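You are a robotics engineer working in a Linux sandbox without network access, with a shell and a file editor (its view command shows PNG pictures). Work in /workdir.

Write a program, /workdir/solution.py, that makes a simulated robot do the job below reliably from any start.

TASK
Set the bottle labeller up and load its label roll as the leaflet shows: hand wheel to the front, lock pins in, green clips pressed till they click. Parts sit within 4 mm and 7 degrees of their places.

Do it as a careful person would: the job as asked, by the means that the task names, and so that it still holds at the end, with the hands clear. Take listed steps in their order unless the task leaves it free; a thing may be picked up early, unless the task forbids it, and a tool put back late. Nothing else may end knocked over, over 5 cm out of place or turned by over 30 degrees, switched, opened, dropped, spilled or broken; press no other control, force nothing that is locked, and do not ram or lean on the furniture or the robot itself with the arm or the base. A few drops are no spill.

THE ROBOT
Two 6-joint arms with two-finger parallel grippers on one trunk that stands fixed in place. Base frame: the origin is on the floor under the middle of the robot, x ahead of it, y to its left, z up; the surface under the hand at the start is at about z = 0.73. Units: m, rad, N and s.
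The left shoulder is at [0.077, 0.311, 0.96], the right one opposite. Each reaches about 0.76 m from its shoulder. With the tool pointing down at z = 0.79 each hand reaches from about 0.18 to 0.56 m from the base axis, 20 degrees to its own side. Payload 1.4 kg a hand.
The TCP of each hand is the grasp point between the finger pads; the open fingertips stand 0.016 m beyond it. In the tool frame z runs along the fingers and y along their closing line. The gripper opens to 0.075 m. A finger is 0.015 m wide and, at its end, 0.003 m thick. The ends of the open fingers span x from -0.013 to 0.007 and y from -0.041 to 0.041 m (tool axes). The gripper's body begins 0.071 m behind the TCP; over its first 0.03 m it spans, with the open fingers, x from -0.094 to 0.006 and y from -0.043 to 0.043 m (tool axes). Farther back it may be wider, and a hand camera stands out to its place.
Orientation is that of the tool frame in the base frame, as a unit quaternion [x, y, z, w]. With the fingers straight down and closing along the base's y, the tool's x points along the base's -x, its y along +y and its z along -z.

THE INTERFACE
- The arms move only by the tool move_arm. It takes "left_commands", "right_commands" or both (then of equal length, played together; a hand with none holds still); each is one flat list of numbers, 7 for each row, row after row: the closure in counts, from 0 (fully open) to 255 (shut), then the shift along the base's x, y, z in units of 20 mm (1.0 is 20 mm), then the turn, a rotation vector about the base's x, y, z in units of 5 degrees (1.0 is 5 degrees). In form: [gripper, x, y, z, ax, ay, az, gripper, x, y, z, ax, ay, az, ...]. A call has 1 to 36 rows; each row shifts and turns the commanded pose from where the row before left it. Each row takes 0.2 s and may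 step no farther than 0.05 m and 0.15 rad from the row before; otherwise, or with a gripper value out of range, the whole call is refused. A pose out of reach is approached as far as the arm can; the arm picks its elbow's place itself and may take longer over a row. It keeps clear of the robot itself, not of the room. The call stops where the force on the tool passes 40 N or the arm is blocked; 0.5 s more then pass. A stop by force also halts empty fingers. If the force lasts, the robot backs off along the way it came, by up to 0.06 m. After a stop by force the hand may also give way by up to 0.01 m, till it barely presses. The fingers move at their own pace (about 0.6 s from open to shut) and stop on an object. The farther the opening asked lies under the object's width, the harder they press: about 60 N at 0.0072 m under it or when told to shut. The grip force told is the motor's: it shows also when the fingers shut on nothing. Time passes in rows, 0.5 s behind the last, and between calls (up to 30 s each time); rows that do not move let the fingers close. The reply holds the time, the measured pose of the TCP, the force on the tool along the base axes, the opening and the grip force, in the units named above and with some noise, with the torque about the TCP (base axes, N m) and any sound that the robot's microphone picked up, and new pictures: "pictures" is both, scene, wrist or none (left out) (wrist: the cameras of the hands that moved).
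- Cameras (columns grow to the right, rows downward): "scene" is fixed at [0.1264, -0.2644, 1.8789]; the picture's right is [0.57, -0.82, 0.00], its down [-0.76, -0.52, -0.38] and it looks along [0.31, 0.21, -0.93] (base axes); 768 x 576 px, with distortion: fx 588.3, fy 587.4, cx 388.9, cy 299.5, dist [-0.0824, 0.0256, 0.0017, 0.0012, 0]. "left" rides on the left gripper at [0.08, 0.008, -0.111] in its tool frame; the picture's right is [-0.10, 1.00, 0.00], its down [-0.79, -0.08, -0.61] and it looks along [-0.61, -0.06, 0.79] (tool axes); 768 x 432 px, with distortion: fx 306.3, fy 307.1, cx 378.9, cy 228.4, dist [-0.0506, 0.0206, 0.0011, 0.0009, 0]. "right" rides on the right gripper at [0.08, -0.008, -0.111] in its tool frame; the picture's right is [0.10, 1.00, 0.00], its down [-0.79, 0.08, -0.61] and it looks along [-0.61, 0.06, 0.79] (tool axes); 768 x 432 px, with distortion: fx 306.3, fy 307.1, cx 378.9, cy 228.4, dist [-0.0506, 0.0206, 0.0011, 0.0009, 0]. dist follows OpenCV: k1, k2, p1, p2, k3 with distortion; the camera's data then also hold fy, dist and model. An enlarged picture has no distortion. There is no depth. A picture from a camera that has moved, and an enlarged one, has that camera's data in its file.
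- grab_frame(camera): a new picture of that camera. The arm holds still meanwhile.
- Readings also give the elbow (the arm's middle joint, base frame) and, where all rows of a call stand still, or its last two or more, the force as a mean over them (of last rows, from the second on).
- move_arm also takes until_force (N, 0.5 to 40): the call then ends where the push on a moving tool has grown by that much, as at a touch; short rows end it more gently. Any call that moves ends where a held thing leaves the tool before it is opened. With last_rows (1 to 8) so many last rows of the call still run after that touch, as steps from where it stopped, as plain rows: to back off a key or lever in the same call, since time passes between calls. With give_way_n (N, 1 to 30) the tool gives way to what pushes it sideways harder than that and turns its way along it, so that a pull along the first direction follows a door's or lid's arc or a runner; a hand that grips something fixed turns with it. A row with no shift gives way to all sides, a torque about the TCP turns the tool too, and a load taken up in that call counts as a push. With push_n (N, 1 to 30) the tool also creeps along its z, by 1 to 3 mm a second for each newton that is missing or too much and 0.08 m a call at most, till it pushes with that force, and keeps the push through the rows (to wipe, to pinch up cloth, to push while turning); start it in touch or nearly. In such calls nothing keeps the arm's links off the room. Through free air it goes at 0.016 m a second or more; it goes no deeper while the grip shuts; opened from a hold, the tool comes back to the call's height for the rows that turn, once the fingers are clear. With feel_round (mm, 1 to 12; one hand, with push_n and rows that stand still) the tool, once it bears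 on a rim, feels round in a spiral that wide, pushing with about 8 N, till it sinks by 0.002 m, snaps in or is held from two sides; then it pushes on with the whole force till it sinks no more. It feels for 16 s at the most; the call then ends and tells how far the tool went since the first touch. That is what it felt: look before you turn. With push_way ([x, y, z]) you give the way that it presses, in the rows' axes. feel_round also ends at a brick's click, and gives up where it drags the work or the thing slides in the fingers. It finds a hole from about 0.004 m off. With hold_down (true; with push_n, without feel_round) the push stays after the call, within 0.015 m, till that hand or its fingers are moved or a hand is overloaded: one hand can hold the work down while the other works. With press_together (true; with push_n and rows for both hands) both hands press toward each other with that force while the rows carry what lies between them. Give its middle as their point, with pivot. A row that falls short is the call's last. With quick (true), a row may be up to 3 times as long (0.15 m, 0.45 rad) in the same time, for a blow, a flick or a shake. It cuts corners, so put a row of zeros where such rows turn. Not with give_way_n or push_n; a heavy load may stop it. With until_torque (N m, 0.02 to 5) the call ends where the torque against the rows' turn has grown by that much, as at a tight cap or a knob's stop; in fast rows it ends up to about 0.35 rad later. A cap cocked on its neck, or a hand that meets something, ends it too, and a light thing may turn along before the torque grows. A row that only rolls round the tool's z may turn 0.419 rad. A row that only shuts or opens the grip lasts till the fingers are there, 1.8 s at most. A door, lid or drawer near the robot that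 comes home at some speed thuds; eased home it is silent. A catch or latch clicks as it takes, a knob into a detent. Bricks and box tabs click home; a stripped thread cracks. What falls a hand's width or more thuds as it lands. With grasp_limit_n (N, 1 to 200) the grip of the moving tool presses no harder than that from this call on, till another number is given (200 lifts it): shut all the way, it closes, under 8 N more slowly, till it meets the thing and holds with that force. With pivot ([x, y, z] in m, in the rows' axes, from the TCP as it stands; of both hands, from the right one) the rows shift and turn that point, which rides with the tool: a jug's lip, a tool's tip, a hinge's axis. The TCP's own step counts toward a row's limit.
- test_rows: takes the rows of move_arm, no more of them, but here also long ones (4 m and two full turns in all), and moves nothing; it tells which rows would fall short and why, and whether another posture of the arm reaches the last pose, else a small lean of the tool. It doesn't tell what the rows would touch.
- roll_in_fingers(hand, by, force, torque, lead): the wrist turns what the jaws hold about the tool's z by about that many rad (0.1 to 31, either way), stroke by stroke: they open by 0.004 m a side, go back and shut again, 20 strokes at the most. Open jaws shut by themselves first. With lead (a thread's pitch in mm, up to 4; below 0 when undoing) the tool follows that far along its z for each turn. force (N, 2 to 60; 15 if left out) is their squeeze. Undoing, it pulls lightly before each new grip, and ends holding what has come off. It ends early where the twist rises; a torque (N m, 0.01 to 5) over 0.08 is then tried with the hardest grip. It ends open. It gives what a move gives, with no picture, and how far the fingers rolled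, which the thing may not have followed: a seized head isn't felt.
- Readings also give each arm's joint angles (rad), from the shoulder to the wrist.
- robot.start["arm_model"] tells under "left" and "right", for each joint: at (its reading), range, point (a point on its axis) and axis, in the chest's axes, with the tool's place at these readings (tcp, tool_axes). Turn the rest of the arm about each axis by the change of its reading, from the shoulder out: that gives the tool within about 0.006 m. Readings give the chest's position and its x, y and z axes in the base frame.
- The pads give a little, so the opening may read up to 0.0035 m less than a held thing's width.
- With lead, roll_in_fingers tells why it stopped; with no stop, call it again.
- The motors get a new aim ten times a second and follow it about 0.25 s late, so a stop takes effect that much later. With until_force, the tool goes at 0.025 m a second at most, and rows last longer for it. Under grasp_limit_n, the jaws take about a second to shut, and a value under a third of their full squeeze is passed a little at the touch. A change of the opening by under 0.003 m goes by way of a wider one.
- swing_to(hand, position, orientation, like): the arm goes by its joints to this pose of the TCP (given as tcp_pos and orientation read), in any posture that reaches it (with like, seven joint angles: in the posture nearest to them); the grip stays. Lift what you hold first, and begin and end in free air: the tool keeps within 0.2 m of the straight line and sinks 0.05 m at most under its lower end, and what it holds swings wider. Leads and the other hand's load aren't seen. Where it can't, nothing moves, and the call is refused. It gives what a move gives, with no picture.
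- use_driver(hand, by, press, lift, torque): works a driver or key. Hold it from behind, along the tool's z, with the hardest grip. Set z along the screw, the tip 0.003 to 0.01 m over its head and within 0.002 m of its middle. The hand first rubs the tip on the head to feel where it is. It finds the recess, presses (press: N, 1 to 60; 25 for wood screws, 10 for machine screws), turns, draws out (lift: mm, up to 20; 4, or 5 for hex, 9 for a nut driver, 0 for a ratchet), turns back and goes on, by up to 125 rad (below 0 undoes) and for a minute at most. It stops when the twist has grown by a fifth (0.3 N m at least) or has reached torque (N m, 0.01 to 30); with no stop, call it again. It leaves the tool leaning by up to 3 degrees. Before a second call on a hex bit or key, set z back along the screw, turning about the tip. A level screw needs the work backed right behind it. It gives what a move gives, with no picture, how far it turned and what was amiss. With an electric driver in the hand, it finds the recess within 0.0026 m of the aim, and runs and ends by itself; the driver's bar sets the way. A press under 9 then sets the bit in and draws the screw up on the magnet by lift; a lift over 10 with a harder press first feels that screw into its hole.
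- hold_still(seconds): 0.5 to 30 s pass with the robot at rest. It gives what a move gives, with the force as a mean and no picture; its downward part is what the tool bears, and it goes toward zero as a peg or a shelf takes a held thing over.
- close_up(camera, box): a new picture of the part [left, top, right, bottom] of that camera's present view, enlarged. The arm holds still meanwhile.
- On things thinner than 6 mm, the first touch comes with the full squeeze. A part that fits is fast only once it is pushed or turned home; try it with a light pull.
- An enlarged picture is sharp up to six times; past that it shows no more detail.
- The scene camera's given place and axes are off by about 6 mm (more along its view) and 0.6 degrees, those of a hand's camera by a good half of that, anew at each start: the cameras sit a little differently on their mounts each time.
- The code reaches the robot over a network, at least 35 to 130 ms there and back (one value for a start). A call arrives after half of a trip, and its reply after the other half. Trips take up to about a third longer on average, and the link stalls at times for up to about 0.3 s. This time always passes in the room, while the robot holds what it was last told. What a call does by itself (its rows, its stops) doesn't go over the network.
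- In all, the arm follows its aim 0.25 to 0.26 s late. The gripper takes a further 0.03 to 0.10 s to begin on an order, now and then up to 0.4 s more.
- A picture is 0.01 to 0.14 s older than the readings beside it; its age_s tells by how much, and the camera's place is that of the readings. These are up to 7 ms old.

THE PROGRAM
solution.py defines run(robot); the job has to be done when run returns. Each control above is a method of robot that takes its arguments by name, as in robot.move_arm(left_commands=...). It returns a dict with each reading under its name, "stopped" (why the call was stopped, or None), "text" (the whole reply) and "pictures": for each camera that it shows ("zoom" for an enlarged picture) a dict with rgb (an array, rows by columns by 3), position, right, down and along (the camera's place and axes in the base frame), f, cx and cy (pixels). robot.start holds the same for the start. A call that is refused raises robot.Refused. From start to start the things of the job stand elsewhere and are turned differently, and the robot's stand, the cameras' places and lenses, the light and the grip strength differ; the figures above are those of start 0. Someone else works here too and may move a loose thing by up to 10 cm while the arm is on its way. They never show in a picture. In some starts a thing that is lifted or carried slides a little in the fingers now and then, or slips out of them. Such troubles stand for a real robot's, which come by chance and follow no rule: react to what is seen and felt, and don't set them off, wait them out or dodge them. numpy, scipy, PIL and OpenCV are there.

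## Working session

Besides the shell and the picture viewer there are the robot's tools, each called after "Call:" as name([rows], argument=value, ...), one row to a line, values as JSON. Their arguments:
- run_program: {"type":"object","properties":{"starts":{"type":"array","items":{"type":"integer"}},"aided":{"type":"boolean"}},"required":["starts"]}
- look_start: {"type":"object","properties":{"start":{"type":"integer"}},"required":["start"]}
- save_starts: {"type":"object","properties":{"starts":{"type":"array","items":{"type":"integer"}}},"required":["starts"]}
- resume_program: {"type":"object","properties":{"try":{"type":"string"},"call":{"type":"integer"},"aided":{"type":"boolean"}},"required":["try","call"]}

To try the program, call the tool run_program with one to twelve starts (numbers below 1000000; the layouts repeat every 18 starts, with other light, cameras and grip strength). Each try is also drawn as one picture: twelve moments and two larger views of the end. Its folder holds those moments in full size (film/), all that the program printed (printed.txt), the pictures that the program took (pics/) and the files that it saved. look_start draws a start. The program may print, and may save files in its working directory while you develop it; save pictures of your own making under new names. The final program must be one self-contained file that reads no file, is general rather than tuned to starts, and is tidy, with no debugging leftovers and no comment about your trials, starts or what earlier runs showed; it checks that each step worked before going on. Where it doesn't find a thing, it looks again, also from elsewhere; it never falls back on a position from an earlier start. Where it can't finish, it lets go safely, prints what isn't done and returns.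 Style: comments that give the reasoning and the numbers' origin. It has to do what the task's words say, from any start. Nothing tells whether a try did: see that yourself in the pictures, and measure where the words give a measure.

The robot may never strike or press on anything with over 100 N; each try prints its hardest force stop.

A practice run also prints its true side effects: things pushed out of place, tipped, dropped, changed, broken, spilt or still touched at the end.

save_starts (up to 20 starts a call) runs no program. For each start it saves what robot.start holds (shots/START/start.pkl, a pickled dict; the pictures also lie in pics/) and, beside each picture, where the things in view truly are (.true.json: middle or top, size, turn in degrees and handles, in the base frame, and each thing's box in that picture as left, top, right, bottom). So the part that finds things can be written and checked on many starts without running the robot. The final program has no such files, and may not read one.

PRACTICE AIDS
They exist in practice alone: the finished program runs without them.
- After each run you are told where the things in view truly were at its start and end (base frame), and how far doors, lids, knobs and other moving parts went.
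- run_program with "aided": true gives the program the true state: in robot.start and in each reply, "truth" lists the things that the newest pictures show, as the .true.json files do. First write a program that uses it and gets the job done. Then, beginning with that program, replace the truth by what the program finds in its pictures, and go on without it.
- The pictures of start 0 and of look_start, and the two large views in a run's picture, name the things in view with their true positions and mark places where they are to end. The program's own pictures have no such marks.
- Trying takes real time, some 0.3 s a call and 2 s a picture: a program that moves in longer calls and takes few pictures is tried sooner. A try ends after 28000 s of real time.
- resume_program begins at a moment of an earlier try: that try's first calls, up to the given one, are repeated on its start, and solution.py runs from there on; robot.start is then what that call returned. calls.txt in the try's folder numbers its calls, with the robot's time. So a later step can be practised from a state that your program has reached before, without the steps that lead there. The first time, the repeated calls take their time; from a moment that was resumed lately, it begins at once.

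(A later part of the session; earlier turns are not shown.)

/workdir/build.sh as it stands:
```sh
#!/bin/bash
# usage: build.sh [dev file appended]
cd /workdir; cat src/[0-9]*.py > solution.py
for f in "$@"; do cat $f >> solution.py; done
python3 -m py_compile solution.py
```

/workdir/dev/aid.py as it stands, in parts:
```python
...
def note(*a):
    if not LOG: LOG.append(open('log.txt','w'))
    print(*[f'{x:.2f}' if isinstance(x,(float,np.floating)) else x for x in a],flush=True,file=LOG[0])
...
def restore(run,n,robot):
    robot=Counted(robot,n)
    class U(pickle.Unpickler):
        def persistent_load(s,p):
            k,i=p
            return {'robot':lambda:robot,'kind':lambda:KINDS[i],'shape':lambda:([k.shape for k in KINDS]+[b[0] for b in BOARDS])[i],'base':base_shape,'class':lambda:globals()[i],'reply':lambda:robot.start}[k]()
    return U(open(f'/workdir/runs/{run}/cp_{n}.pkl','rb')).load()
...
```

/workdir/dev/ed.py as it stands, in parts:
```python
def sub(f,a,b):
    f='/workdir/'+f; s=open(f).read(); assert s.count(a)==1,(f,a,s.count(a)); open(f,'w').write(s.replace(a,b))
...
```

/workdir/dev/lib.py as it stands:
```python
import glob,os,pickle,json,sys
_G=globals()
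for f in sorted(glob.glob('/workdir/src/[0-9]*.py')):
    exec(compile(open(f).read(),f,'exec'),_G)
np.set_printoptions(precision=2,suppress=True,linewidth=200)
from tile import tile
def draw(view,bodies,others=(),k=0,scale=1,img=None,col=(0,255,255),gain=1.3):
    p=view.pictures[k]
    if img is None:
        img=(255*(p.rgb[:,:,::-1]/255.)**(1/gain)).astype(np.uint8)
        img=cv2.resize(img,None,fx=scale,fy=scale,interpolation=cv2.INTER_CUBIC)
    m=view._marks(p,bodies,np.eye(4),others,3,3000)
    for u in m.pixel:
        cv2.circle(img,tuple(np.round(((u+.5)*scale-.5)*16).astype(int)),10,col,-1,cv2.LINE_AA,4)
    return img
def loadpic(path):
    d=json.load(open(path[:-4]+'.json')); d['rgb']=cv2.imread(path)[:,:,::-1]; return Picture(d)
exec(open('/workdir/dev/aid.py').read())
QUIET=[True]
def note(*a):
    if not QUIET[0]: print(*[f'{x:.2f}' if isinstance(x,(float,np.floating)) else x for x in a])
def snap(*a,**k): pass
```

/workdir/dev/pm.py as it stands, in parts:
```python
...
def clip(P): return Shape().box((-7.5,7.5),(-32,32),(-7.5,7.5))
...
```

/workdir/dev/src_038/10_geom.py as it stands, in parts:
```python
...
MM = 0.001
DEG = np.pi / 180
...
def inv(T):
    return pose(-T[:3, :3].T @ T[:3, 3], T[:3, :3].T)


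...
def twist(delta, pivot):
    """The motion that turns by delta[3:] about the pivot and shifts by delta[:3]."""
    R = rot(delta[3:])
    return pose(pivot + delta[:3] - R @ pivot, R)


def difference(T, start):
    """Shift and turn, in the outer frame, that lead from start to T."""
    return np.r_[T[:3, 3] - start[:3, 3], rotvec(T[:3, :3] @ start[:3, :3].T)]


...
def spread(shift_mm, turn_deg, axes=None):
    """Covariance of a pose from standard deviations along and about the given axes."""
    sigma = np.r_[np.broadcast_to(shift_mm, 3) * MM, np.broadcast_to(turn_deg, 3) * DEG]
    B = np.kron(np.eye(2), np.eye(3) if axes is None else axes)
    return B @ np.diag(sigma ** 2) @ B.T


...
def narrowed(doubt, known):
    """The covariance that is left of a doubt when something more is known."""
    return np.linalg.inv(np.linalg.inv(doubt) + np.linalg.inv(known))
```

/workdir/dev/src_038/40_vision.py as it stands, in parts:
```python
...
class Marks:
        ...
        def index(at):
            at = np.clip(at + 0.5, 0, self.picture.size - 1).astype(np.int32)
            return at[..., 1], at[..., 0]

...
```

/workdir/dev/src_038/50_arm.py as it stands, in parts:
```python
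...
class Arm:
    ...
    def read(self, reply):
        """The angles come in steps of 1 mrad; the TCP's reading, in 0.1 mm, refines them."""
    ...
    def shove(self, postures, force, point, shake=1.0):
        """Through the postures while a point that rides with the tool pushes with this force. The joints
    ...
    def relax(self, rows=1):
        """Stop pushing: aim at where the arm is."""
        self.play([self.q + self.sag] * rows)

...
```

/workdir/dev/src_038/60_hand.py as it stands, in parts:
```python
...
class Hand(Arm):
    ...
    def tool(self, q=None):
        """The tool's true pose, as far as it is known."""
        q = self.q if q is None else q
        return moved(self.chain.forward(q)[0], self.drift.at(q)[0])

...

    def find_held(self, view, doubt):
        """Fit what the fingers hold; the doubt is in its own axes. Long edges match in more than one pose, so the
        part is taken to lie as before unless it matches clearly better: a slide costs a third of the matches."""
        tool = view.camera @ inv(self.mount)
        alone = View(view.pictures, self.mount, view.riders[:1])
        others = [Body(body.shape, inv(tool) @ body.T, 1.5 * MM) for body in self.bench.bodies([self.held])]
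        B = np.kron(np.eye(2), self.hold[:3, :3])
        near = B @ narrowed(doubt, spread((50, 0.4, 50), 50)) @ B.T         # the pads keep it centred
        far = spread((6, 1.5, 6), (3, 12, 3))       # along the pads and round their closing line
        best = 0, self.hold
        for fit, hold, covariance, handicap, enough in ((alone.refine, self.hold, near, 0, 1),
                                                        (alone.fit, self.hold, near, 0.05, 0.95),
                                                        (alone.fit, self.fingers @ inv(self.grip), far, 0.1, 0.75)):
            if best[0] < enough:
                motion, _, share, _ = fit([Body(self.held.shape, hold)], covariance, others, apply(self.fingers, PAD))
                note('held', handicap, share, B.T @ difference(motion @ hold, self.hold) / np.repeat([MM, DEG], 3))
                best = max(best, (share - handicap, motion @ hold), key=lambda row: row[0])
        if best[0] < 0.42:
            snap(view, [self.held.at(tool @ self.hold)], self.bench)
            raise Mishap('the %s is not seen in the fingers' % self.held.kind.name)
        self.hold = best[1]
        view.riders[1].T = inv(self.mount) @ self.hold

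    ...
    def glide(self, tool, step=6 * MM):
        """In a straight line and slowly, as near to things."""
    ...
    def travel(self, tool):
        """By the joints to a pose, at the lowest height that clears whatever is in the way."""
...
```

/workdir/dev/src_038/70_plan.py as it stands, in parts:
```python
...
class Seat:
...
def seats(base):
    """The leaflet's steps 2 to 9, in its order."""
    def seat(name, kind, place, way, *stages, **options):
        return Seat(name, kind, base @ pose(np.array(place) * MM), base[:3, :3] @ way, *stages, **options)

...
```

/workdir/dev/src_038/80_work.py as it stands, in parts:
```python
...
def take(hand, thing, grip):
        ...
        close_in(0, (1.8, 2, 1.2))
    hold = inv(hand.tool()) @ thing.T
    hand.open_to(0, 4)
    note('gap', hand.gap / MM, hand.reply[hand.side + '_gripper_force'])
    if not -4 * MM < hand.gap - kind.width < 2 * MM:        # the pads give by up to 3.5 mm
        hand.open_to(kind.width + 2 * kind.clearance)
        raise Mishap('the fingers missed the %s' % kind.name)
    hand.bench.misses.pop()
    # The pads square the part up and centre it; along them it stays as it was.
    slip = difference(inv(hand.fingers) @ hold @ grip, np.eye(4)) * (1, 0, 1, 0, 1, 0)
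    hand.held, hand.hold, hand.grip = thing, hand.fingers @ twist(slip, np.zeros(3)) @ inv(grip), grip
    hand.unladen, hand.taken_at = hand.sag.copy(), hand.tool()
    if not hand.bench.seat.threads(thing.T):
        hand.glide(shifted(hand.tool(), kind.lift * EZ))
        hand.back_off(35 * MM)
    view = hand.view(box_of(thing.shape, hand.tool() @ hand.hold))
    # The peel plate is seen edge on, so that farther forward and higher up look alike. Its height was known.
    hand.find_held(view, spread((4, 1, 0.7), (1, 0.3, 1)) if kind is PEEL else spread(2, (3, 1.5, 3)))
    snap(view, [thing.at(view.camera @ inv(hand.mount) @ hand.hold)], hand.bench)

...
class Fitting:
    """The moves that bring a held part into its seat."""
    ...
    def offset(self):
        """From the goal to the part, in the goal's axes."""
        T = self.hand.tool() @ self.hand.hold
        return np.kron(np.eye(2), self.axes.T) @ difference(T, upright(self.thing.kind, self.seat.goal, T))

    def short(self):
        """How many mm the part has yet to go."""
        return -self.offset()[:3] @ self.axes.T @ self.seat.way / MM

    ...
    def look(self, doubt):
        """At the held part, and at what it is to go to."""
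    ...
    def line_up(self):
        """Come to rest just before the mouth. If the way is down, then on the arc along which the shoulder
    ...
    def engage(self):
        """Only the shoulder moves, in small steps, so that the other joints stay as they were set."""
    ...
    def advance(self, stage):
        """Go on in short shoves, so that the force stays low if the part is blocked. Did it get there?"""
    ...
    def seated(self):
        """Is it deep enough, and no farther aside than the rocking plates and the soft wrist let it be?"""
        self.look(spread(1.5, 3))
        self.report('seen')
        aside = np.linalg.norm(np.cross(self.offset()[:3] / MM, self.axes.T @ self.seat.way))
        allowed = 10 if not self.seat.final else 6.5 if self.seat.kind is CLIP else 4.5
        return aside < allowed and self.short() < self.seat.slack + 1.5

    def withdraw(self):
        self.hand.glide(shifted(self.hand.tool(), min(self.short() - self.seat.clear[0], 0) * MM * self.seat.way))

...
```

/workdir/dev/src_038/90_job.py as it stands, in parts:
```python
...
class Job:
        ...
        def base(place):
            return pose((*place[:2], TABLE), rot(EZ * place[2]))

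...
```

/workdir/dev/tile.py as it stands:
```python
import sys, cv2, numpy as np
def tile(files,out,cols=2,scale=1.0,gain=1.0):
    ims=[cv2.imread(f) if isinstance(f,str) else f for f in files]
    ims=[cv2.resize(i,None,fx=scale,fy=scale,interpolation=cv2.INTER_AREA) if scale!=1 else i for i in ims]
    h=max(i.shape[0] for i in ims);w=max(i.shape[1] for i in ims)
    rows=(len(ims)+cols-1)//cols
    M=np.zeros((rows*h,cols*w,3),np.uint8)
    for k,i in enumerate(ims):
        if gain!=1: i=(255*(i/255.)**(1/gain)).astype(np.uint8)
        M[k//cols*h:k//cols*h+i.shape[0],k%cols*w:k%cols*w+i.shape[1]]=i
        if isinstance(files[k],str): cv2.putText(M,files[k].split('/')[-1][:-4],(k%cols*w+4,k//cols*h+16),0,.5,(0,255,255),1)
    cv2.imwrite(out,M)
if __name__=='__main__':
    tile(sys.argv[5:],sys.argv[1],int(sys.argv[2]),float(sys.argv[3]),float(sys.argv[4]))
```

```bash
cd /workdir; cat dev/res.py dev/r.sh; sed -n '/^def clip_shape/,/^def /p' src/30_parts.py; sed -n '/^def plate_shape/,/^def /p' src/30_parts.py; grep -n "PLATE_TOP *=\|NOTCH *=\|NOTCH, " src/30_parts.py | head; python3 - <<'E'
import glob,re
for f in sorted(glob.glob('runs/03[67]_*/log.txt')):
    L=open(f).read().split('\n'); out=[]
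    i=[k for k,l in enumerate(L) if 'checkpoint t_rear_clip' in l][0]
    j=[k for k in range(i,len(L)) if L[k].startswith('engaged')][0]
    for l in L[j:j+8]:
        if l.startswith('engaged') or ' -7 6 ' in l:
            v=[float(x) for x in re.findall(r'-?\d+\.?\d*',l.split('[')[1])]; out.append('(%.1f %.1f p%.1f)'%(v[0],v[2],v[4]))
        elif l.startswith('shoved 0'):
            v=[float(x) for x in re.findall(r'-?\d+\.?\d*',l.split('[')[1])]; out.append('-> %.1f'%v[2]); break
    print(f[5:17],*out)
E
```

```text
# resume: RES=(run, call, first step, last step)
def resume(robot,run,call,first,last):
    j=restore(run,call,robot); b=j.bench; S=seats(b.base.T); b.seat=S[first]
    for h in j.hands: h.snapped=False
    h=j.busy
    if h.held:
        th=h.held
        def go():
            if h.held is th: Fitting(h,S[first]).run(); confirm(h,th,S[first]); return True
            return j.fill(S[first])
        j.attempt(S[first].name,go); checkpoint('p_'+S[first].name,j); first+=1
    global seats_all
    for k in range(first,last+1):
        b.seat=S[k]
        for h in j.hands: h.snapped=False
        j.attempt('way',lambda:j.make_way(S[k],S[k+1:]))
        if not j.attempt(S[k].name,lambda:j.fill(S[k])): print('FAILED',S[k].name); break
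        checkpoint('p_'+S[k].name,j)
RES={101:('031_start101',387,5,6),105:('031_start105',359,5,6),107:('031_start107',637,9,9)}
#!/bin/bash
# r.sh run call first last [extra dev file]
cd /workdir; printf '@guarded\ndef run(robot): resume(robot,"%s",%s,%s,%s)\n' $1 $2 $3 $4 > /tmp/r.py; ./build.sh dev/aid.py dev/res.py $5 /tmp/r.py
def clip_shape():
    """A bar with two skirts; a seam shows where they meet."""
    half = [(7.4, 7.4), (-7.5, 7.4), (-7.5, 4.5), (-0.5, 4.5)]
    shape = Shape().prism(half + [(z, -x) for z, x in half[::-1]], 1, (-32, 32), GREEN)
    for side in (-1, 1):
        shape.line((side * 7.4, -32, -0.5), (side * 7.4, 32, -0.5), side * EX, side * EX)
        shape.block((side * 4.5, side * 7.4), (-32, 32), (-7.5, 7.4))
    return shape.block((-7.4, 7.4), (-32, 32), (-0.5, 7.4))


def mirrored(half):
def plate_shape():
    outline = [(-60, -27.5), (60, -27.5), (60, 27.5)]
    for y, width, depth in (PEEL_NOTCH, BLACK_NOTCH, KEY_NOTCH, ORANGE_NOTCH):
        outline += [(y + side * width / 2, 27.5 - low * depth) for side, low in ((1, 0), (1, 1), (-1, 1), (-1, 0))]
    outline.append((-60, 27.5))
    shape = Shape().prism(outline, 0, (-4, 4))
    for (left, top), (right, _) in zip(outline[2::2], outline[3::2]):
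        shape.block((-4, 4), (right, left), (-27.5, top))
    return shape


def peel_shape():
18:PLATE_TOP = DECK + 55
20:PEEL_NOTCH, BLACK_NOTCH, KEY_NOTCH, ORANGE_NOTCH = (45, 5.1, 20), (12, 9, 18), (-8, 6.6, 7), (-28, 9, 18)
71:    for y, width, depth in (PEEL_NOTCH, BLACK_NOTCH, KEY_NOTCH, ORANGE_NOTCH):
036_start124 (2.5 3.8 p7.1) (-1.7 6.4 p4.8) (-3.6 3.7 p5.1) (-4.0 3.1 p5.3) (-5.9 2.3 p5.7) -> 3.6
036_start125 (2.1 2.5 p7.1) (-0.3 5.2 p4.4) (-3.0 2.1 p5.0) (-4.8 1.6 p5.4) (-5.9 1.3 p5.7) -> 4.7
036_start126 (1.9 2.9 p6.9) (-3.4 4.4 p5.1) (-5.3 2.2 p5.6) -> 3.7
036_start127 (3.3 5.1 p6.3) (1.1 5.8 p4.5) (-0.9 5.2 p4.9) (-2.4 4.6 p5.3) (-6.9 2.6 p6.1) -> -0.0
036_start128 (2.6 4.2 p7.1) (0.0 7.0 p4.4) (-1.9 4.6 p4.8) (-3.2 4.1 p5.0) (-6.3 2.2 p5.7) -> 4.0
036_start129 (2.5 3.3 p6.8) (1.5 5.2 p4.3) (0.2 3.7 p4.7) (-2.9 3.8 p5.2) (-4.1 3.4 p5.6) (-6.0 3.3 p5.9) -> 4.6
036_start130 (2.3 3.4 p6.3) (-0.6 7.0 p4.6) (-1.9 4.2 p5.1) (-6.3 2.6 p5.9) -> 3.3
036_start131 (1.3 1.7 p7.0) (0.4 3.3 p4.2) (-1.9 1.1 p4.8) (-4.4 0.6 p5.3) (-4.6 0.3 p5.5) (-5.8 0.5 p5.6)
036_start132 (2.9 3.1 p5.4) (1.3 5.4 p4.4) (-2.6 3.2 p5.1) (-5.9 0.1 p5.6)
036_start133 (2.4 2.8 p6.8) (-1.0 3.9 p4.7) (-2.5 1.6 p5.1) (-2.9 1.2 p5.0) (-4.3 0.2 p5.4)
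036_start134 (1.8 3.3 p5.6) (-0.4 6.3 p4.7) (-5.3 1.9 p5.7) -> 2.6
036_start135 (2.5 3.9 p4.3) (-2.6 4.6 p4.8) (-3.8 2.2 p5.0) (-4.4 2.0 p5.1) (-4.7 1.7 p5.1) (-5.0 1.5 p5.2) -> 3.9
037_start136 (3.2 4.8 p6.6) (1.1 5.9 p4.4) (-1.7 4.7 p4.9) (-3.6 4.0 p5.3) (-7.1 1.5 p6.1) -> 0.9
037_start137 (2.1 3.1 p5.5) (-0.3 3.3 p4.6) (-2.4 0.2 p5.0)
037_start138 (1.6 0.2 p7.0) (0.7 1.6 p4.6) (-1.8 0.4 p5.2) (-3.7 -0.1 p5.6) (-4.4 -0.2 p5.8) (-5.8 -0.6 p6.0)
037_start139 (3.1 3.5 p6.5) (1.0 6.2 p4.2) (-0.3 3.8 p4.7) (-5.6 1.3 p5.7) -> 2.5
037_start140 (3.4 3.5 p6.6) (1.0 5.7 p4.6) (-4.5 3.1 p5.7) (-5.0 2.0 p5.7) -> 2.1
037_start141 (1.7 3.3 p7.4) (-1.1 7.3 p4.5) (-3.8 3.8 p5.1) (-5.9 1.9 p5.5) -> 5.4
037_start142 (3.8 3.8 p6.6) (0.6 7.9 p4.4) (-1.0 5.3 p4.8) (-2.4 4.5 p5.1) (-6.0 3.2 p5.9) -> 5.8
037_start143 (1.2 2.4 p7.3) (-0.1 3.1 p4.3) (-2.6 0.1 p4.9) (-4.5 -0.6 p5.3)
037_start144 (2.3 3.2 p7.2) (0.2 3.3 p5.0) (-2.0 0.9 p5.4) (-4.0 0.1 p5.8)
037_start145 (1.2 1.9 p5.9) (-0.1 2.2 p4.9) (-2.7 1.5 p5.2) (-3.2 1.6 p5.3) (-4.0 1.0 p5.5) (-4.8 0.8 p5.6)
037_start146 (1.6 4.2 p6.5) (-0.9 6.4 p4.9) (-5.1 3.6 p5.7) -> 2.0
037_start147 (2.2 3.2 p7.6) (-0.2 3.3 p4.6) (-2.1 1.1 p5.1) (-4.2 1.0 p5.4) (-5.2 0.5 p5.7)
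```

```bash
cd /workdir; cat > dev/e10.py <<'E'
KEEP=False
def slide2(self,behind,tip,force,step):
    level, drag = self.short(), np.zeros(3)
    side = np.sign(behind * MM - self.offset()[0])
    for _ in range(8):
        here=self.offset()[0]/MM
        to=np.clip(behind,here-step,here+step)
        self.shove((max(level - 2, 0), to, tip), force, 8, drag)
        miss = (np.array([to, 0, 0]) - self.offset()[:3] / MM) * (1, 1, 0)
        if side * (behind-self.offset()[0]/MM) < 2 or self.short() < level - 2.5:
            break
        drag += self.axes @ np.clip(miss / 4, -1.5, 1.5)
def trial(h,seat,mouth,force,step):
    seat.mouth=mouth; seat.clear=(17,*mouth[1:]); f=Fitting(h,seat)
    note('VARIANT',mouth,force,step)
    h.glide(f.tool(seat.clear)); f.line_up(); f.engage()
    f.advance((6,*mouth[1:])); slide2(f,-7,mouth[2],force,step)
    f.shove((0,0,0),1.5); f.shove((0,0,0),1.5); h.relax(); f.seated()
    o=f.offset()/MM; note('RESULT',mouth,force,step,o[:3],'OK' if o[2]<4 and abs(o[0])<4 else 'no',h.snapped)
    if not h.snapped: f.withdraw()
@guarded
def run(robot):
    j=restore(RUN,CALL,robot); b=j.bench; seat=seats(b.base.T)[5]; b.seat=seat; h=j.busy; h.snapped=False
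    f=Fitting(h,seat); h.travel(f.tool((32,3,6))); f.look(spread(3.5,3))
    for v in VARIANTS:
        trial(h,seat,*v)
        if h.snapped: break
RUN,CALL='039_start158',286
VARIANTS=[((6,3,6),2,20),((6,3,6),3.5,20),((6,5,6),1.5,3),((6,3,9),0.5,20),((6,3,9),2,20)]*3
E
./build.sh dev/aid.py dev/e10.py; sed -n 284,288p runs/039_start158/calls.txt
```

```text
284 391.2 s move_arm
285 391.3 s grab_frame
286 391.3 s close_up
287 394.9 s move_arm
288 394.9 s grab_frame
```

Call:
resume_program(try="039_start158", call=286, aided=true)

```text
start 158: the program ran to its end; ended at 962 s after 527 calls; force stops 0; side effects: lb clip0 is still touched; picture: runs/040_start158/film.png
truly, at the start (base frame, m): yellow guide disc middle [0.352, 0.443, 0.772], turned -88.0 degrees; yellow guide disc middle [0.432, 0.445, 0.772], turned -88.0 degrees; label roll middle [0.428, 0.364, 0.766], turned -28.0 degrees; blue take-up spool middle [0.309, 0.193, 0.75], turned 71.0 degrees; red lock pin middle [0.541, 0.474, 0.77], turned -88.0 degrees; red lock pin middle [0.543, 0.419, 0.77], turned -88.0 degrees; side plate middle [0.498, -0.281, 0.765], turned -90.0 degrees; side plate middle [0.556, -0.282, 0.765], turned -90.0 degrees; orange drive roller middle [0.378, -0.37, 0.751], turned -18.0 degrees; black roller middle [0.378, -0.238, 0.76], turned -90.0 degrees; white peel plate middle [0.378, -0.174, 0.756], turned -90.0 degrees; green axle clip middle [0.498, -0.178, 0.745], turned -90.0 degrees; green axle clip middle [0.556, -0.179, 0.745], turned -90.0 degrees; roller board middle [0.438, -0.246, 0.74], turned -90.0 degrees; reel board middle [0.459, 0.396, 0.748], turned -88.0 degrees; pink cleaning cloth middle [0.38, 0.673, 0.755]
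truly, at the end (base frame, m): yellow guide disc middle [0.352, 0.443, 0.772], turned -88.0 degrees; yellow guide disc middle [0.432, 0.445, 0.772], turned -88.0 degrees; label roll middle [0.428, 0.364, 0.766], turned -28.0 degrees; blue take-up spool middle [0.309, 0.193, 0.75], turned 71.0 degrees; red lock pin middle [0.541, 0.474, 0.77], turned -88.0 degrees; red lock pin middle [0.543, 0.419, 0.77], turned -88.0 degrees; side plate middle [0.526, -0.02, 0.767], turned -90.0 degrees; side plate middle [0.414, -0.02, 0.767], turned -90.0 degrees; orange drive roller middle [0.462, -0.048, 0.781], turned -90.0 degrees; black roller middle [0.471, -0.008, 0.781], turned -90.0 degrees; white peel plate middle [0.471, 0.025, 0.781], turned -90.0 degrees; green axle clip middle [0.528, -0.028, 0.808], turned -94.0 degrees; green axle clip middle [0.556, -0.179, 0.745], turned -90.0 degrees; labeller base middle [0.47, 0.075, 0.782], turned -90.0 degrees; roller board middle [0.438, -0.246, 0.74], turned -90.0 degrees; shirt basket middle [0.755, 0.13, 0.77], turned -90.0 degrees
```

```bash
cd /workdir; cat > dev/var.py <<'E'
import sys,re
cur=[]
for l in open(sys.argv[1]):
    if l.startswith('VARIANT'): cur=[l.strip()[8:]]
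    if l.startswith(('engaged','shoved')):
        v=[float(x) for x in re.findall(r'-?\d+\.?\d*',l.split('[')[1])]; cur.append('(%.1f %.1f p%.0f r%.1f)'%(v[0],v[2],v[4],v[3]))
    if l.startswith('RESULT'): print(*cur,'=>',l[l.index('['):].strip())
    if 'Error' in l or 'Mishap' in l: print(l)
E
python3 dev/var.py runs/040_start158/log.txt; ls runs/040_start158/s*.jpg | wc -l
```

```text
(6, 3, 6) 2 20 (4.0 3.5 p6 r-0.2) (-0.6 5.4 p5 r0.7) (-5.0 2.5 p6 r0.2) (-5.3 2.2 p6 r0.0) (-0.8 4.7 p0 r1.1) (-1.9 3.0 p0 r0.7) => [ 0.5 -0.1  4. ] no False
(6, 3, 6) 3.50 20 (4.5 4.2 p6 r-0.4) (-1.1 5.0 p4 r1.1) (-4.7 2.4 p5 r0.6) (-5.8 2.2 p6 r0.5) (1.8 6.0 p-0 r0.6) (1.0 4.1 p-0 r0.5) => [2.3 0.3 5.4] no False
(6, 5, 6) 1.50 3 (4.9 3.6 p6 r0.2) (4.2 5.0 p6 r0.9) (4.1 3.9 p6 r0.7) (2.5 3.5 p6 r0.5) (2.4 3.7 p6 r0.5) (0.4 3.5 p6 r0.2) (-2.0 3.5 p6 r0.1) (-3.7 3.8 p6 r0.4) (-5.0 2.9 p6 r0.4) (1.7 6.3 p-0 r1.0) (1.0 4.6 p-0 r0.8) => [ 2.5 -0.4  5.4] no False
(6, 3, 9) 0.50 20 (4.4 3.9 p9 r-0.2) (-0.1 5.7 p8 r1.2) (-3.4 3.7 p8 r0.8) (-4.4 3.3 p9 r0.6) (-5.0 3.3 p9 r0.5) (-5.3 3.4 p9 r0.3) (1.5 6.0 p-0 r1.0) (0.7 4.4 p-0 r0.8) => [2.7 0.2 5.5] no False
(6, 3, 9) 2 20 (2.5 4.3 p9 r-0.1) (0.4 5.7 p8 r1.2) (-3.0 3.2 p8 r0.6) (-4.8 3.0 p9 r0.5) (-5.3 3.0 p9 r0.2) (1.9 6.0 p-0 r1.0) (1.1 4.6 p-0 r0.8) => [2.5 0.5 5.6] no False
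(6, 3, 6) 2 20 (3.3 4.2 p6 r-0.6) (0.7 5.5 p5 r1.0) (-1.9 3.3 p5 r0.6) (-4.1 2.8 p6 r0.3) (-6.1 2.4 p6 r0.1) (1.0 5.9 p-0 r0.8) (0.4 4.2 p-0 r0.6) => [2.2 0.5 5.4] no False
(6, 3, 6) 3.50 20 (3.5 4.2 p6 r-0.4) (-0.7 5.1 p5 r1.3) (-4.6 2.5 p6 r0.9) (-5.9 2.4 p6 r0.6) (0.8 6.0 p0 r1.1) (0.6 4.2 p0 r0.8) => [2.6 0.1 5.3] no False
(6, 5, 6) 1.50 3 (5.5 3.9 p6 r0.2) (5.2 5.9 p5 r0.9) (5.0 3.9 p6 r0.7) (3.7 3.9 p6 r0.6) (3.0 3.8 p6 r0.5) (2.1 3.5 p6 r0.4) (0.8 3.4 p6 r0.3) (-2.6 3.3 p6 r0.4) (-4.3 2.8 p6 r0.5) (1.6 6.1 p-0 r1.2) (0.7 4.4 p-0 r1.1) => [ 2.7 -0.4  5.3] no False
(6, 3, 9) 0.50 20 (3.9 4.2 p10 r-0.1) (-1.4 6.2 p8 r1.0) (-3.3 3.9 p8 r0.7) (-4.8 3.6 p8 r0.5) (-5.7 3.7 p9 r0.1) (0.8 6.6 p0 r0.5) (1.3 4.9 p0 r0.5) => [2.9 0.6 5.7] no False
(6, 3, 9) 2 20 (1.9 4.3 p10 r-0.6) (-1.6 5.7 p8 r0.7) (-3.6 3.6 p8 r0.4) (-4.7 3.2 p9 r0.3) (-5.5 3.0 p9 r0.2) (1.2 6.1 p-0 r1.0) (0.3 4.6 p0 r0.7) => [2.6 0.  5.6] no False
(6, 3, 6) 2 20 (3.3 3.7 p7 r0.1) (0.3 5.3 p5 r1.2) (-2.4 3.4 p5 r0.8) (-4.5 2.9 p6 r0.5) (-6.2 2.7 p6 r0.3) (1.1 6.4 p0 r0.5) (1.2 4.4 p0 r0.5) => [2.8 1.2 5.7] no False
(6, 3, 6) 3.50 20 (3.3 3.9 p6 r-0.4) (0.5 5.2 p5 r1.2) (-1.9 2.8 p5 r0.7) (-4.7 2.3 p6 r0.5) (-6.0 2.1 p6 r0.4) (1.3 5.9 p-0 r1.0) (1.0 4.1 p0 r0.8) => [2.8 0.8 5.4] no False
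(6, 5, 6) 1.50 3 (5.7 4.1 p7 r0.1) (4.9 5.8 p6 r1.0) (4.2 4.0 p6 r0.7) (3.0 4.1 p6 r0.6) (0.7 4.2 p6 r0.2) (-1.6 4.7 p6 r0.3) (-2.5 3.9 p6 r0.3) (-3.8 3.6 p6 r0.2) (-4.6 3.8 p6 r0.2) (1.5 6.6 p-0 r0.7) (0.6 4.7 p-0 r0.6) => [ 2.4 -0.2  6. ] no False
(6, 3, 9) 0.50 20 (4.4 3.7 p10 r0.4) (-0.6 6.4 p8 r1.3) (-2.6 4.6 p8 r0.7) (-4.6 4.3 p9 r0.4) (-5.0 3.9 p9 r0.1) (-5.7 3.8 p9 r0.1) (1.7 6.9 p-0 r0.4) (1.8 5.3 p-0 r0.6) => [3.2 0.7 6.3] no False
(6, 3, 9) 2 20 (5.1 4.3 p10 r-0.5) (0.4 5.1 p8 r1.3) (-2.4 3.2 p8 r0.8) (-4.7 2.5 p9 r0.6) (-5.3 2.7 p9 r0.5) (1.5 6.0 p0 r1.0) (1.7 4.5 p0 r0.7) => [3.6 1.1 5.8] no False
58
```

```bash
cd /workdir; tail -8 runs/040_start158/log.txt | cut -c1-120; cd dev; cat > t32.py <<'E'
from lib import *
import collections
class R:
    start={}; Refused=Exception
D=collections.defaultdict(list)
for d in sorted(glob.glob('/workdir/runs/03[679]_*')):
    for l in open(d+'/log.txt'):
        m=re.match(r'== checkpoint ([pm])_(\S+) call (\d+)',l)
        if m and m[2]!='making_way':
            j=restore(d.split('/')[-1],int(m[3]),R); h=j.busy
            dev=difference(h.grip@inv(h.fingers)@h.hold,np.eye(4))/np.repeat([MM,DEG],3)
            k=m[2].split('_')[-1]+('_'+m[2].split('_')[0] if m[2].endswith('peel_plate') else '')
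            D[k].append(dev)
            if k=='clip': print(d[-12:],m[1],m[2],dev.round(1))
for k,v in D.items():
    v=np.array(v); print(k,len(v),'median',np.median(v,0).round(1),'sd',v.std(0).round(1),'max',np.abs(v).max(0).round(1))
E
python3 t32.py | cut -c1-150
```

```text
shoved 0 0 0 1.5 [1.7 2.2 4.5 0.7 0.  0.1]
held 0 0.94 [ 0.4 -0.  -0.2  0.5  0.6  1. ]
held 0.05 0.94 [ 0.4 -0.  -0.2  0.5  0.6  1. ]
bearings 0.78 499 [ 0.3 -1.   0.   0.1 -0.1 -0. ]
  snap 58
   truth-est [-6.7  3.3 -0.3] elbow 1.24
seen [3.6 1.1 5.8 1.4 0.5 1. ]
RESULT (6, 3, 9) 2 20 [3.6 1.1 5.8] no False
036_start124 p rear_clip [-1.6 -0.3 -0.8 -0.8  2.1 -0.4]
036_start124 p front_clip [-1.3 -0.2 -0.6  0.7  0.1  1.7]
036_start125 p rear_clip [-1.5 -0.2 -1.  -0.   2.8  0.2]
036_start125 p front_clip [-1.2 -0.1 -1.4  0.6 -1.2  0.8]
036_start126 m rear_clip [ 4.9 -0.9 -1.6 -0.3 -2.2 -0.7]
036_start126 p rear_clip [-2.2  0.   0.4 -0.4 -1.2 -0.4]
036_start126 m front_clip [-1.4  0.1  1.7 -0.4 -1.2 -0.4]
036_start126 p front_clip [-1.9  0.  -0.9  0.7 -1.6  0.2]
036_start127 p rear_clip [-1.7 -0.1 -1.9  0.6  0.7  1. ]
036_start127 p front_clip [-2.3 -0.2 -0.4  0.3 -0.2  1.1]
036_start128 p rear_clip [-3.  -0.2  0.2 -0.1  1.4 -0.7]
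036_start128 p front_clip [-1.9 -0.1  0.4  1.2  0.1  2.3]
036_start129 p rear_clip [ 2.7  0.6 -1.3 -1.1  0.4  0.9]
036_start129 p front_clip [ 1.  -0.1 -0.8  0.4 -0.8  1.9]
036_start130 p rear_clip [-2.  -0.2 -1.5 -0.3  1.8 -0.4]
036_start130 p front_clip [-2.6 -0.1  0.1  1.  -0.6  1.4]
036_start131 p rear_clip [-0.3 -0.1 -0.3  0.1  0.6  1. ]
036_start131 p front_clip [-0.8 -0.1 -1.2  0.5 -0.2  0.6]
036_start132 p rear_clip [-0.5 -0.1 -2.3  1.  -2.1  3.4]
036_start132 m front_clip [-0.5 -0.1 -2.3  1.  -2.1  3.4]
036_start132 p front_clip [-2.1 -0.1 -1.   0.4 -0.7  0.6]
036_start133 p rear_clip [-1.  -0.2 -0.7 -0.   0.9  0.5]
036_start133 p front_clip [-1.7 -0.2  0.5  1.4  0.2  2.9]
036_start134 p rear_clip [ 0.1  0.1 -1.5 -0.3 -0.1 -0.4]
036_start134 p front_clip [-2.5 -0.1  0.1  0.1 -0.6  0.8]
036_start135 p rear_clip [-1.2 -0.1  0.3 -0.5 -0.3 -0.2]
036_start135 p front_clip [-0.4  0.1 -2.5  1.2 -2.7  0.9]
037_start136 p rear_clip [-1.7 -0.3 -1.3 -0.1  0.3 -0.7]
037_start136 p front_clip [-0.4 -0.2 -1.5  0.8 -2.   1.2]
037_start137 p rear_clip [-1.2 -0.3  0.5 -0.3  0.6 -0.5]
037_start137 p front_clip [-1.9 -0.2 -1.6  0.9 -1.7  1. ]
037_start138 p rear_clip [-1.9 -0.3 -2.   0.1  1.2 -0.2]
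037_start138 p front_clip [-0.1 -0.3 -2.2  0.1  1.1  0.5]
037_start139 p rear_clip [-1.  -0.3 -1.  -0.1  0.6  0.9]
037_start139 m front_clip [ 1.4  0.1 -0.2  1.  -1.1  2.2]
037_start139 p front_clip [ 0.7 -0.  -2.   0.4 -1.   1.7]
037_start140 p rear_clip [-1.5 -0.2 -1.7  0.9 -1.5  3.6]
037_start140 p front_clip [ 0.5 -0.  -1.3  0.6 -1.3  1.2]
037_start141 p rear_clip [-2.1 -0.2  0.7 -1.   3.7 -2.2]
037_start141 p front_clip [-1.2  0.   0.6  1.7 -0.9  3.5]
037_start142 p rear_clip [-2.6 -0.3  0.5 -0.6  2.6 -1.1]
037_start142 p front_clip [-0.6 -0.2 -0.9  0.3  0.3  1.1]
037_start143 p rear_clip [-0.7 -0.2 -0.5 -0.2  2.1  0.2]
037_start143 p front_clip [ 0.9 -0.1 -0.8  0.9 -1.2  1.1]
037_start144 p rear_clip [ 4.2  0.1 -3.4  0.9 -2.8  0. ]
037_start144 p front_clip [ 0.4 -0.  -3.   0.7 -1.   0.9]
037_start145 m rear_clip [-2.4 -0.2 -1.7  0.1  0.7  1.3]
037_start145 m rear_clip [-1.1  0.1 -0.5  0.1  0.6  1.3]
037_start145 p rear_clip [-1.7 -0.  -0.3  0.1  0.6  1.3]
037_start145 p front_clip [-1.2 -0.2 -1.5 -0.2  0.2  0.2]
037_start146 p rear_clip [-0.4 -0.1 -1.6  0.3 -0.3 -0.2]
037_start146 p front_clip [-2.8 -0.2 -0.4  0.3 -1.5  0.8]
037_start147 p rear_clip [-0.  -0.1 -1.  -0.5  2.1  0.8]
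037_start147 p front_clip [-0.8  0.1 -0.6  0.7 -0.6  2.8]
039_start158 m rear_clip [-0.5  0.  -0.   1.6 -2.   5.1]
039_start158 m rear_clip [-1.5 -0.   1.1  2.  -1.   5.7]
plate 50 median [-0.2  0.  -0.3 -0.1 -0.2 -0.1] sd [1.5 0.1 2.  0.2 0.8 0.2] max [ 6.7  0.2 11.8  0.5  3.4  0.8]
roller 50 median [ 0.3  0.1 -0.1  0.1  0.2 -0.1] sd [1.6 0.1 1.7 0.2 2.5 0.2] max [ 4.8  0.3  7.3  1.  13.6  0.5]
plate_peel 25 median [-0.4  0.   0.1 -0.1 -0.1  0. ] sd [0.7 0.2 0.8 0.4 0.4 0.2] max [1.5 1.  3.2 1.3 1.3 0.7]
clip 56 median [-1.2 -0.1 -0.9  0.3 -0.3  0.9] sd [1.5 0.2 1.  0.7 1.4 1.5] max [4.9 0.9 3.4 2.  3.7 5.7]
disc 49 median [-1.1 -0.1  0.1  0.1  1.4 -0.2] sd [1.  0.1 1.1 0.1 1.5 0.4] max [4.5 0.3 5.  0.3 6.1 1.3]
roll 24 median [-1.6 -0.1  0.6  0.1  0.2  0.1] sd [1.  0.  0.7 0.1 0.8 0.3] max [3.6 0.2 1.9 0.3 2.2 0.6]
spool 27 median [-1.9 -0.1  0.3  0.1  0.4 -0.2] sd [1.3 0.2 1.  0.1 0.8 0.5] max [3.7 0.7 2.3 0.2 3.1 1.9]
pin 49 median [-0.2  0.   0.6  0.3  2.3 -0.1] sd [1.5 0.2 1.  0.5 2.7 0.2] max [4.6 0.3 3.  2.1 7.  0.7]
```

```bash
cd /workdir; PYTHONPATH=dev python3 - <<'E'
from ed import *
sub('src/80_work.py','''    # The pads square the part up and centre it; along them it stays as it was.
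    slip = difference(inv(hand.fingers) @ hold @ grip, np.eye(4)) * (1, 0, 1, 0, 1, 0)
    hand.held, hand.hold, hand.grip = thing, hand.fingers @ twist(slip, np.zeros(3)) @ inv(grip), grip
''','''    hand.held, hand.grip = thing, grip
    hand.hold = hand.squared(hold)
''')
sub('src/60_hand.py','''    def find_held(self, view, doubt):''','''    def squared(self, hold):
        """The pads square a part up and centre it; along them and round their closing line it stays as it is."""
        slip = difference(inv(self.fingers) @ hold @ self.grip, np.eye(4)) * (1, 0, 1, 0, 1, 0)
        return self.fingers @ twist(slip, np.zeros(3)) @ inv(self.grip)

    def find_held(self, view, doubt):''')
sub('src/60_hand.py','''        near = B @ narrowed(doubt, spread((50, 0.4, 50), 50)) @ B.T         # the pads keep it centred
''','''        # It is square to the camera but for the error of that one's mount, which is less than a picture's.
        square, near = self.squared(self.hold), B @ narrowed(doubt, spread((50, 0.4, 50), (0.4, 50, 0.4))) @ B.T
''')
sub('src/60_hand.py','''((alone.refine, self.hold, near, 0, 1),
                                                        (alone.fit, self.hold, near, 0.05, 0.95),''','''((alone.refine, square, near, 0, 1),
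                                                        (alone.fit, square, near, 0.05, 0.95),''')
E
cat dev/th.py; sed -n '/^def twist/,/^def apply_each/p;/^def spread/,$p' src/10_geom.py
```

```text
# offline test of find_held on stored pictures
from lib import *
class R:
    start={}; Refused=Exception
def cases(runs):
    for d in sorted(sum((glob.glob(f'/workdir/runs/{r}_start*') for r in runs),[])):
        calls={int(l.split()[0]):l.split()[-1] for l in open(d+'/calls.txt') if l.split() and l.split()[0].isdigit()}
        for l in open(d+'/log.txt'):
            if l.startswith('== checkpoint t_'):
                n=int(l.split()[4]); pairs=[k for k in range(n+1,n+40) if calls.get(k)=='grab_frame' and calls.get(k+1)=='close_up'][:2]
                yield os.path.basename(d),n,l.split()[2],pairs
def files(run):
    d='/workdir/runs/'+run
    C=[int(l.split()[0]) for l in open(d+'/calls.txt') if l.split() and l.split()[-1] in('grab_frame','close_up')]
    F=sorted((f for f in glob.glob(d+'/pics/*.png') if not os.path.basename(f).startswith('000')),key=lambda f:int(os.path.basename(f).split('_')[0]))
    assert len(C)==len(F),(len(C),len(F))
    return dict(zip(C,F))
def views(run,n,pairs):
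    j=restore(run,n,R()); h=j.busy
    F=files(run)
    for k in [n-1]+pairs:
        P=[loadpic(F[k]),loadpic(F[k+1])]; assert h.side in F[k] and 'zoom' in F[k+1]
        yield h,View(P,h.mount,[Body(finger_shape(h.gap/MM),inv(h.mount)@h.fingers,1*MM)])
if __name__=='__main__':
    out=[]
    for run,n,name,pairs in cases(sys.argv[2:]):
        try: V=list(views(run,n,pairs))
        except Exception as e: print(run,n,e); continue
        for i,(h,v) in enumerate(V[1:]):
            B=np.kron(np.eye(2),h.hold[:3,:3]); pad=apply(h.fingers,PAD); row=[]
            for f,d in ((v.fit,spread(3.5,3)),(v.fit,spread((3.5,.3,3.5),3)),(v.refine,spread((3.5,.3,3.5),3)),(v.refine,spread((1,.3,1),1.5))):
                m,_,s,c=f([Body(h.held.shape,h.hold)],B@d@B.T,(),pad)
                row.append((s,c,B.T@difference(m@h.hold,h.hold)/np.repeat([MM,DEG],3)))
            out.append((run,n,h.held.kind.name,i,row))
    pickle.dump(out,open(sys.argv[1],'wb'))
def twist(delta, pivot):
    """The motion that turns by delta[3:] about the pivot and shifts by delta[:3]."""
    R = rot(delta[3:])
    return pose(pivot + delta[:3] - R @ pivot, R)


def difference(T, start):
    """Shift and turn, in the outer frame, that lead from start to T."""
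    return np.r_[T[:3, 3] - start[:3, 3], rotvec(T[:3, :3] @ start[:3, :3].T)]


def moved(T, delta):
    return twist(delta, T[:3, 3]) @ T


def skew(v):
    return np.array([[0, -v[2], v[1]], [v[2], 0, -v[0]], [-v[1], v[0], 0.0]])


def turn_between(a, b):
    """The smallest rotation that takes direction a to direction b."""
    axis = np.cross(a, b)
    sine = np.linalg.norm(axis)
    return rot((axis / sine if sine > 1e-9 else EY) * np.arctan2(sine, np.dot(a, b)))


def spread(shift_mm, turn_deg, axes=None):
def spread(shift_mm, turn_deg, axes=None):
    """Covariance of a pose from standard deviations along and about the given axes."""
    """Covariance of a pose from standard deviations along and about the given axes."""
    sigma = np.r_[np.broadcast_to(shift_mm, 3) * MM, np.broadcast_to(turn_deg, 3) * DEG]
    sigma = np.r_[np.broadcast_to(shift_mm, 3) * MM, np.broadcast_to(turn_deg, 3) * DEG]
    B = np.kron(np.eye(2), np.eye(3) if axes is None else axes)
    B = np.kron(np.eye(2), np.eye(3) if axes is None else axes)
    return B @ np.diag(sigma ** 2) @ B.T
    return B @ np.diag(sigma ** 2) @ B.T




def spread_at(T, point, shift_mm, turn_deg, axes):
def spread_at(T, point, shift_mm, turn_deg, axes):
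    """The same, with the deviations given for a point that rides with the pose T."""
    """The same, with the deviations given for a point that rides with the pose T."""
    carry = np.eye(6)
    carry = np.eye(6)
    carry[:3, 3:] = skew(point - T[:3, 3])
    carry[:3, 3:] = skew(point - T[:3, 3])
    return carry @ spread(shift_mm, turn_deg, axes) @ carry.T
    return carry @ spread(shift_mm, turn_deg, axes) @ carry.T




def narrowed(doubt, known):
def narrowed(doubt, known):
    """The covariance that is left of a doubt when something more is known."""
    """The covariance that is left of a doubt when something more is known."""
    return np.linalg.inv(np.linalg.inv(doubt) + np.linalg.inv(known))
    return np.linalg.inv(np.linalg.inv(doubt) + np.linalg.inv(known))
```

```bash
cd /workdir && cat build.sh && ls dev src && grep -n "squared" -r src
```

```text
#!/bin/bash
# usage: build.sh [dev file appended]
cd /workdir; cat src/[0-9]*.py > solution.py
for f in "$@"; do cat $f >> solution.py; done
python3 -m py_compile solution.py
dev:
P.json
aid.py
ba.py
cal.pkl
cal.py
drop.py
dstat.py
e1.py
e10.py
e2.py
e3.py
e4.py
e5.py
e6.py
e7.py
ed.py
final_038.py
full.py
kin0.py
lib.py
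m1.py
m2.py
m3.py
m4.py
mktruth.py
mot0.py
pics.py
pm.py
r.sh
res.py
show.sh
src_036
src_037
src_038
src_ctx2
src_ctx6
src_ctx7
stat.py
strip.py
t1.py
t10.py
t11.py
t12.py
t13.py
t2.py
t20.py
t21.py
t22.py
t3.py
t30.py
t31.py
t32.py
t4.py
t5.py
t6.py
t7.py
t8.py
t9.py
th.py
tile.py
truth.json
upto.py
var.py
wv.pkl

src:
10_geom.py
20_shape.py
30_parts.py
40_vision.py
50_arm.py
55_bench.py
60_hand.py
70_plan.py
80_work.py
90_job.py
src/60_hand.py:122:    def squared(self, hold):
src/60_hand.py:135:        square, near = self.squared(self.hold), B @ narrowed(doubt, spread((50, 0.4, 50), (0.4, 50, 0.4))) @ B.T
src/80_work.py:86:    hand.hold = hand.squared(hold)
```

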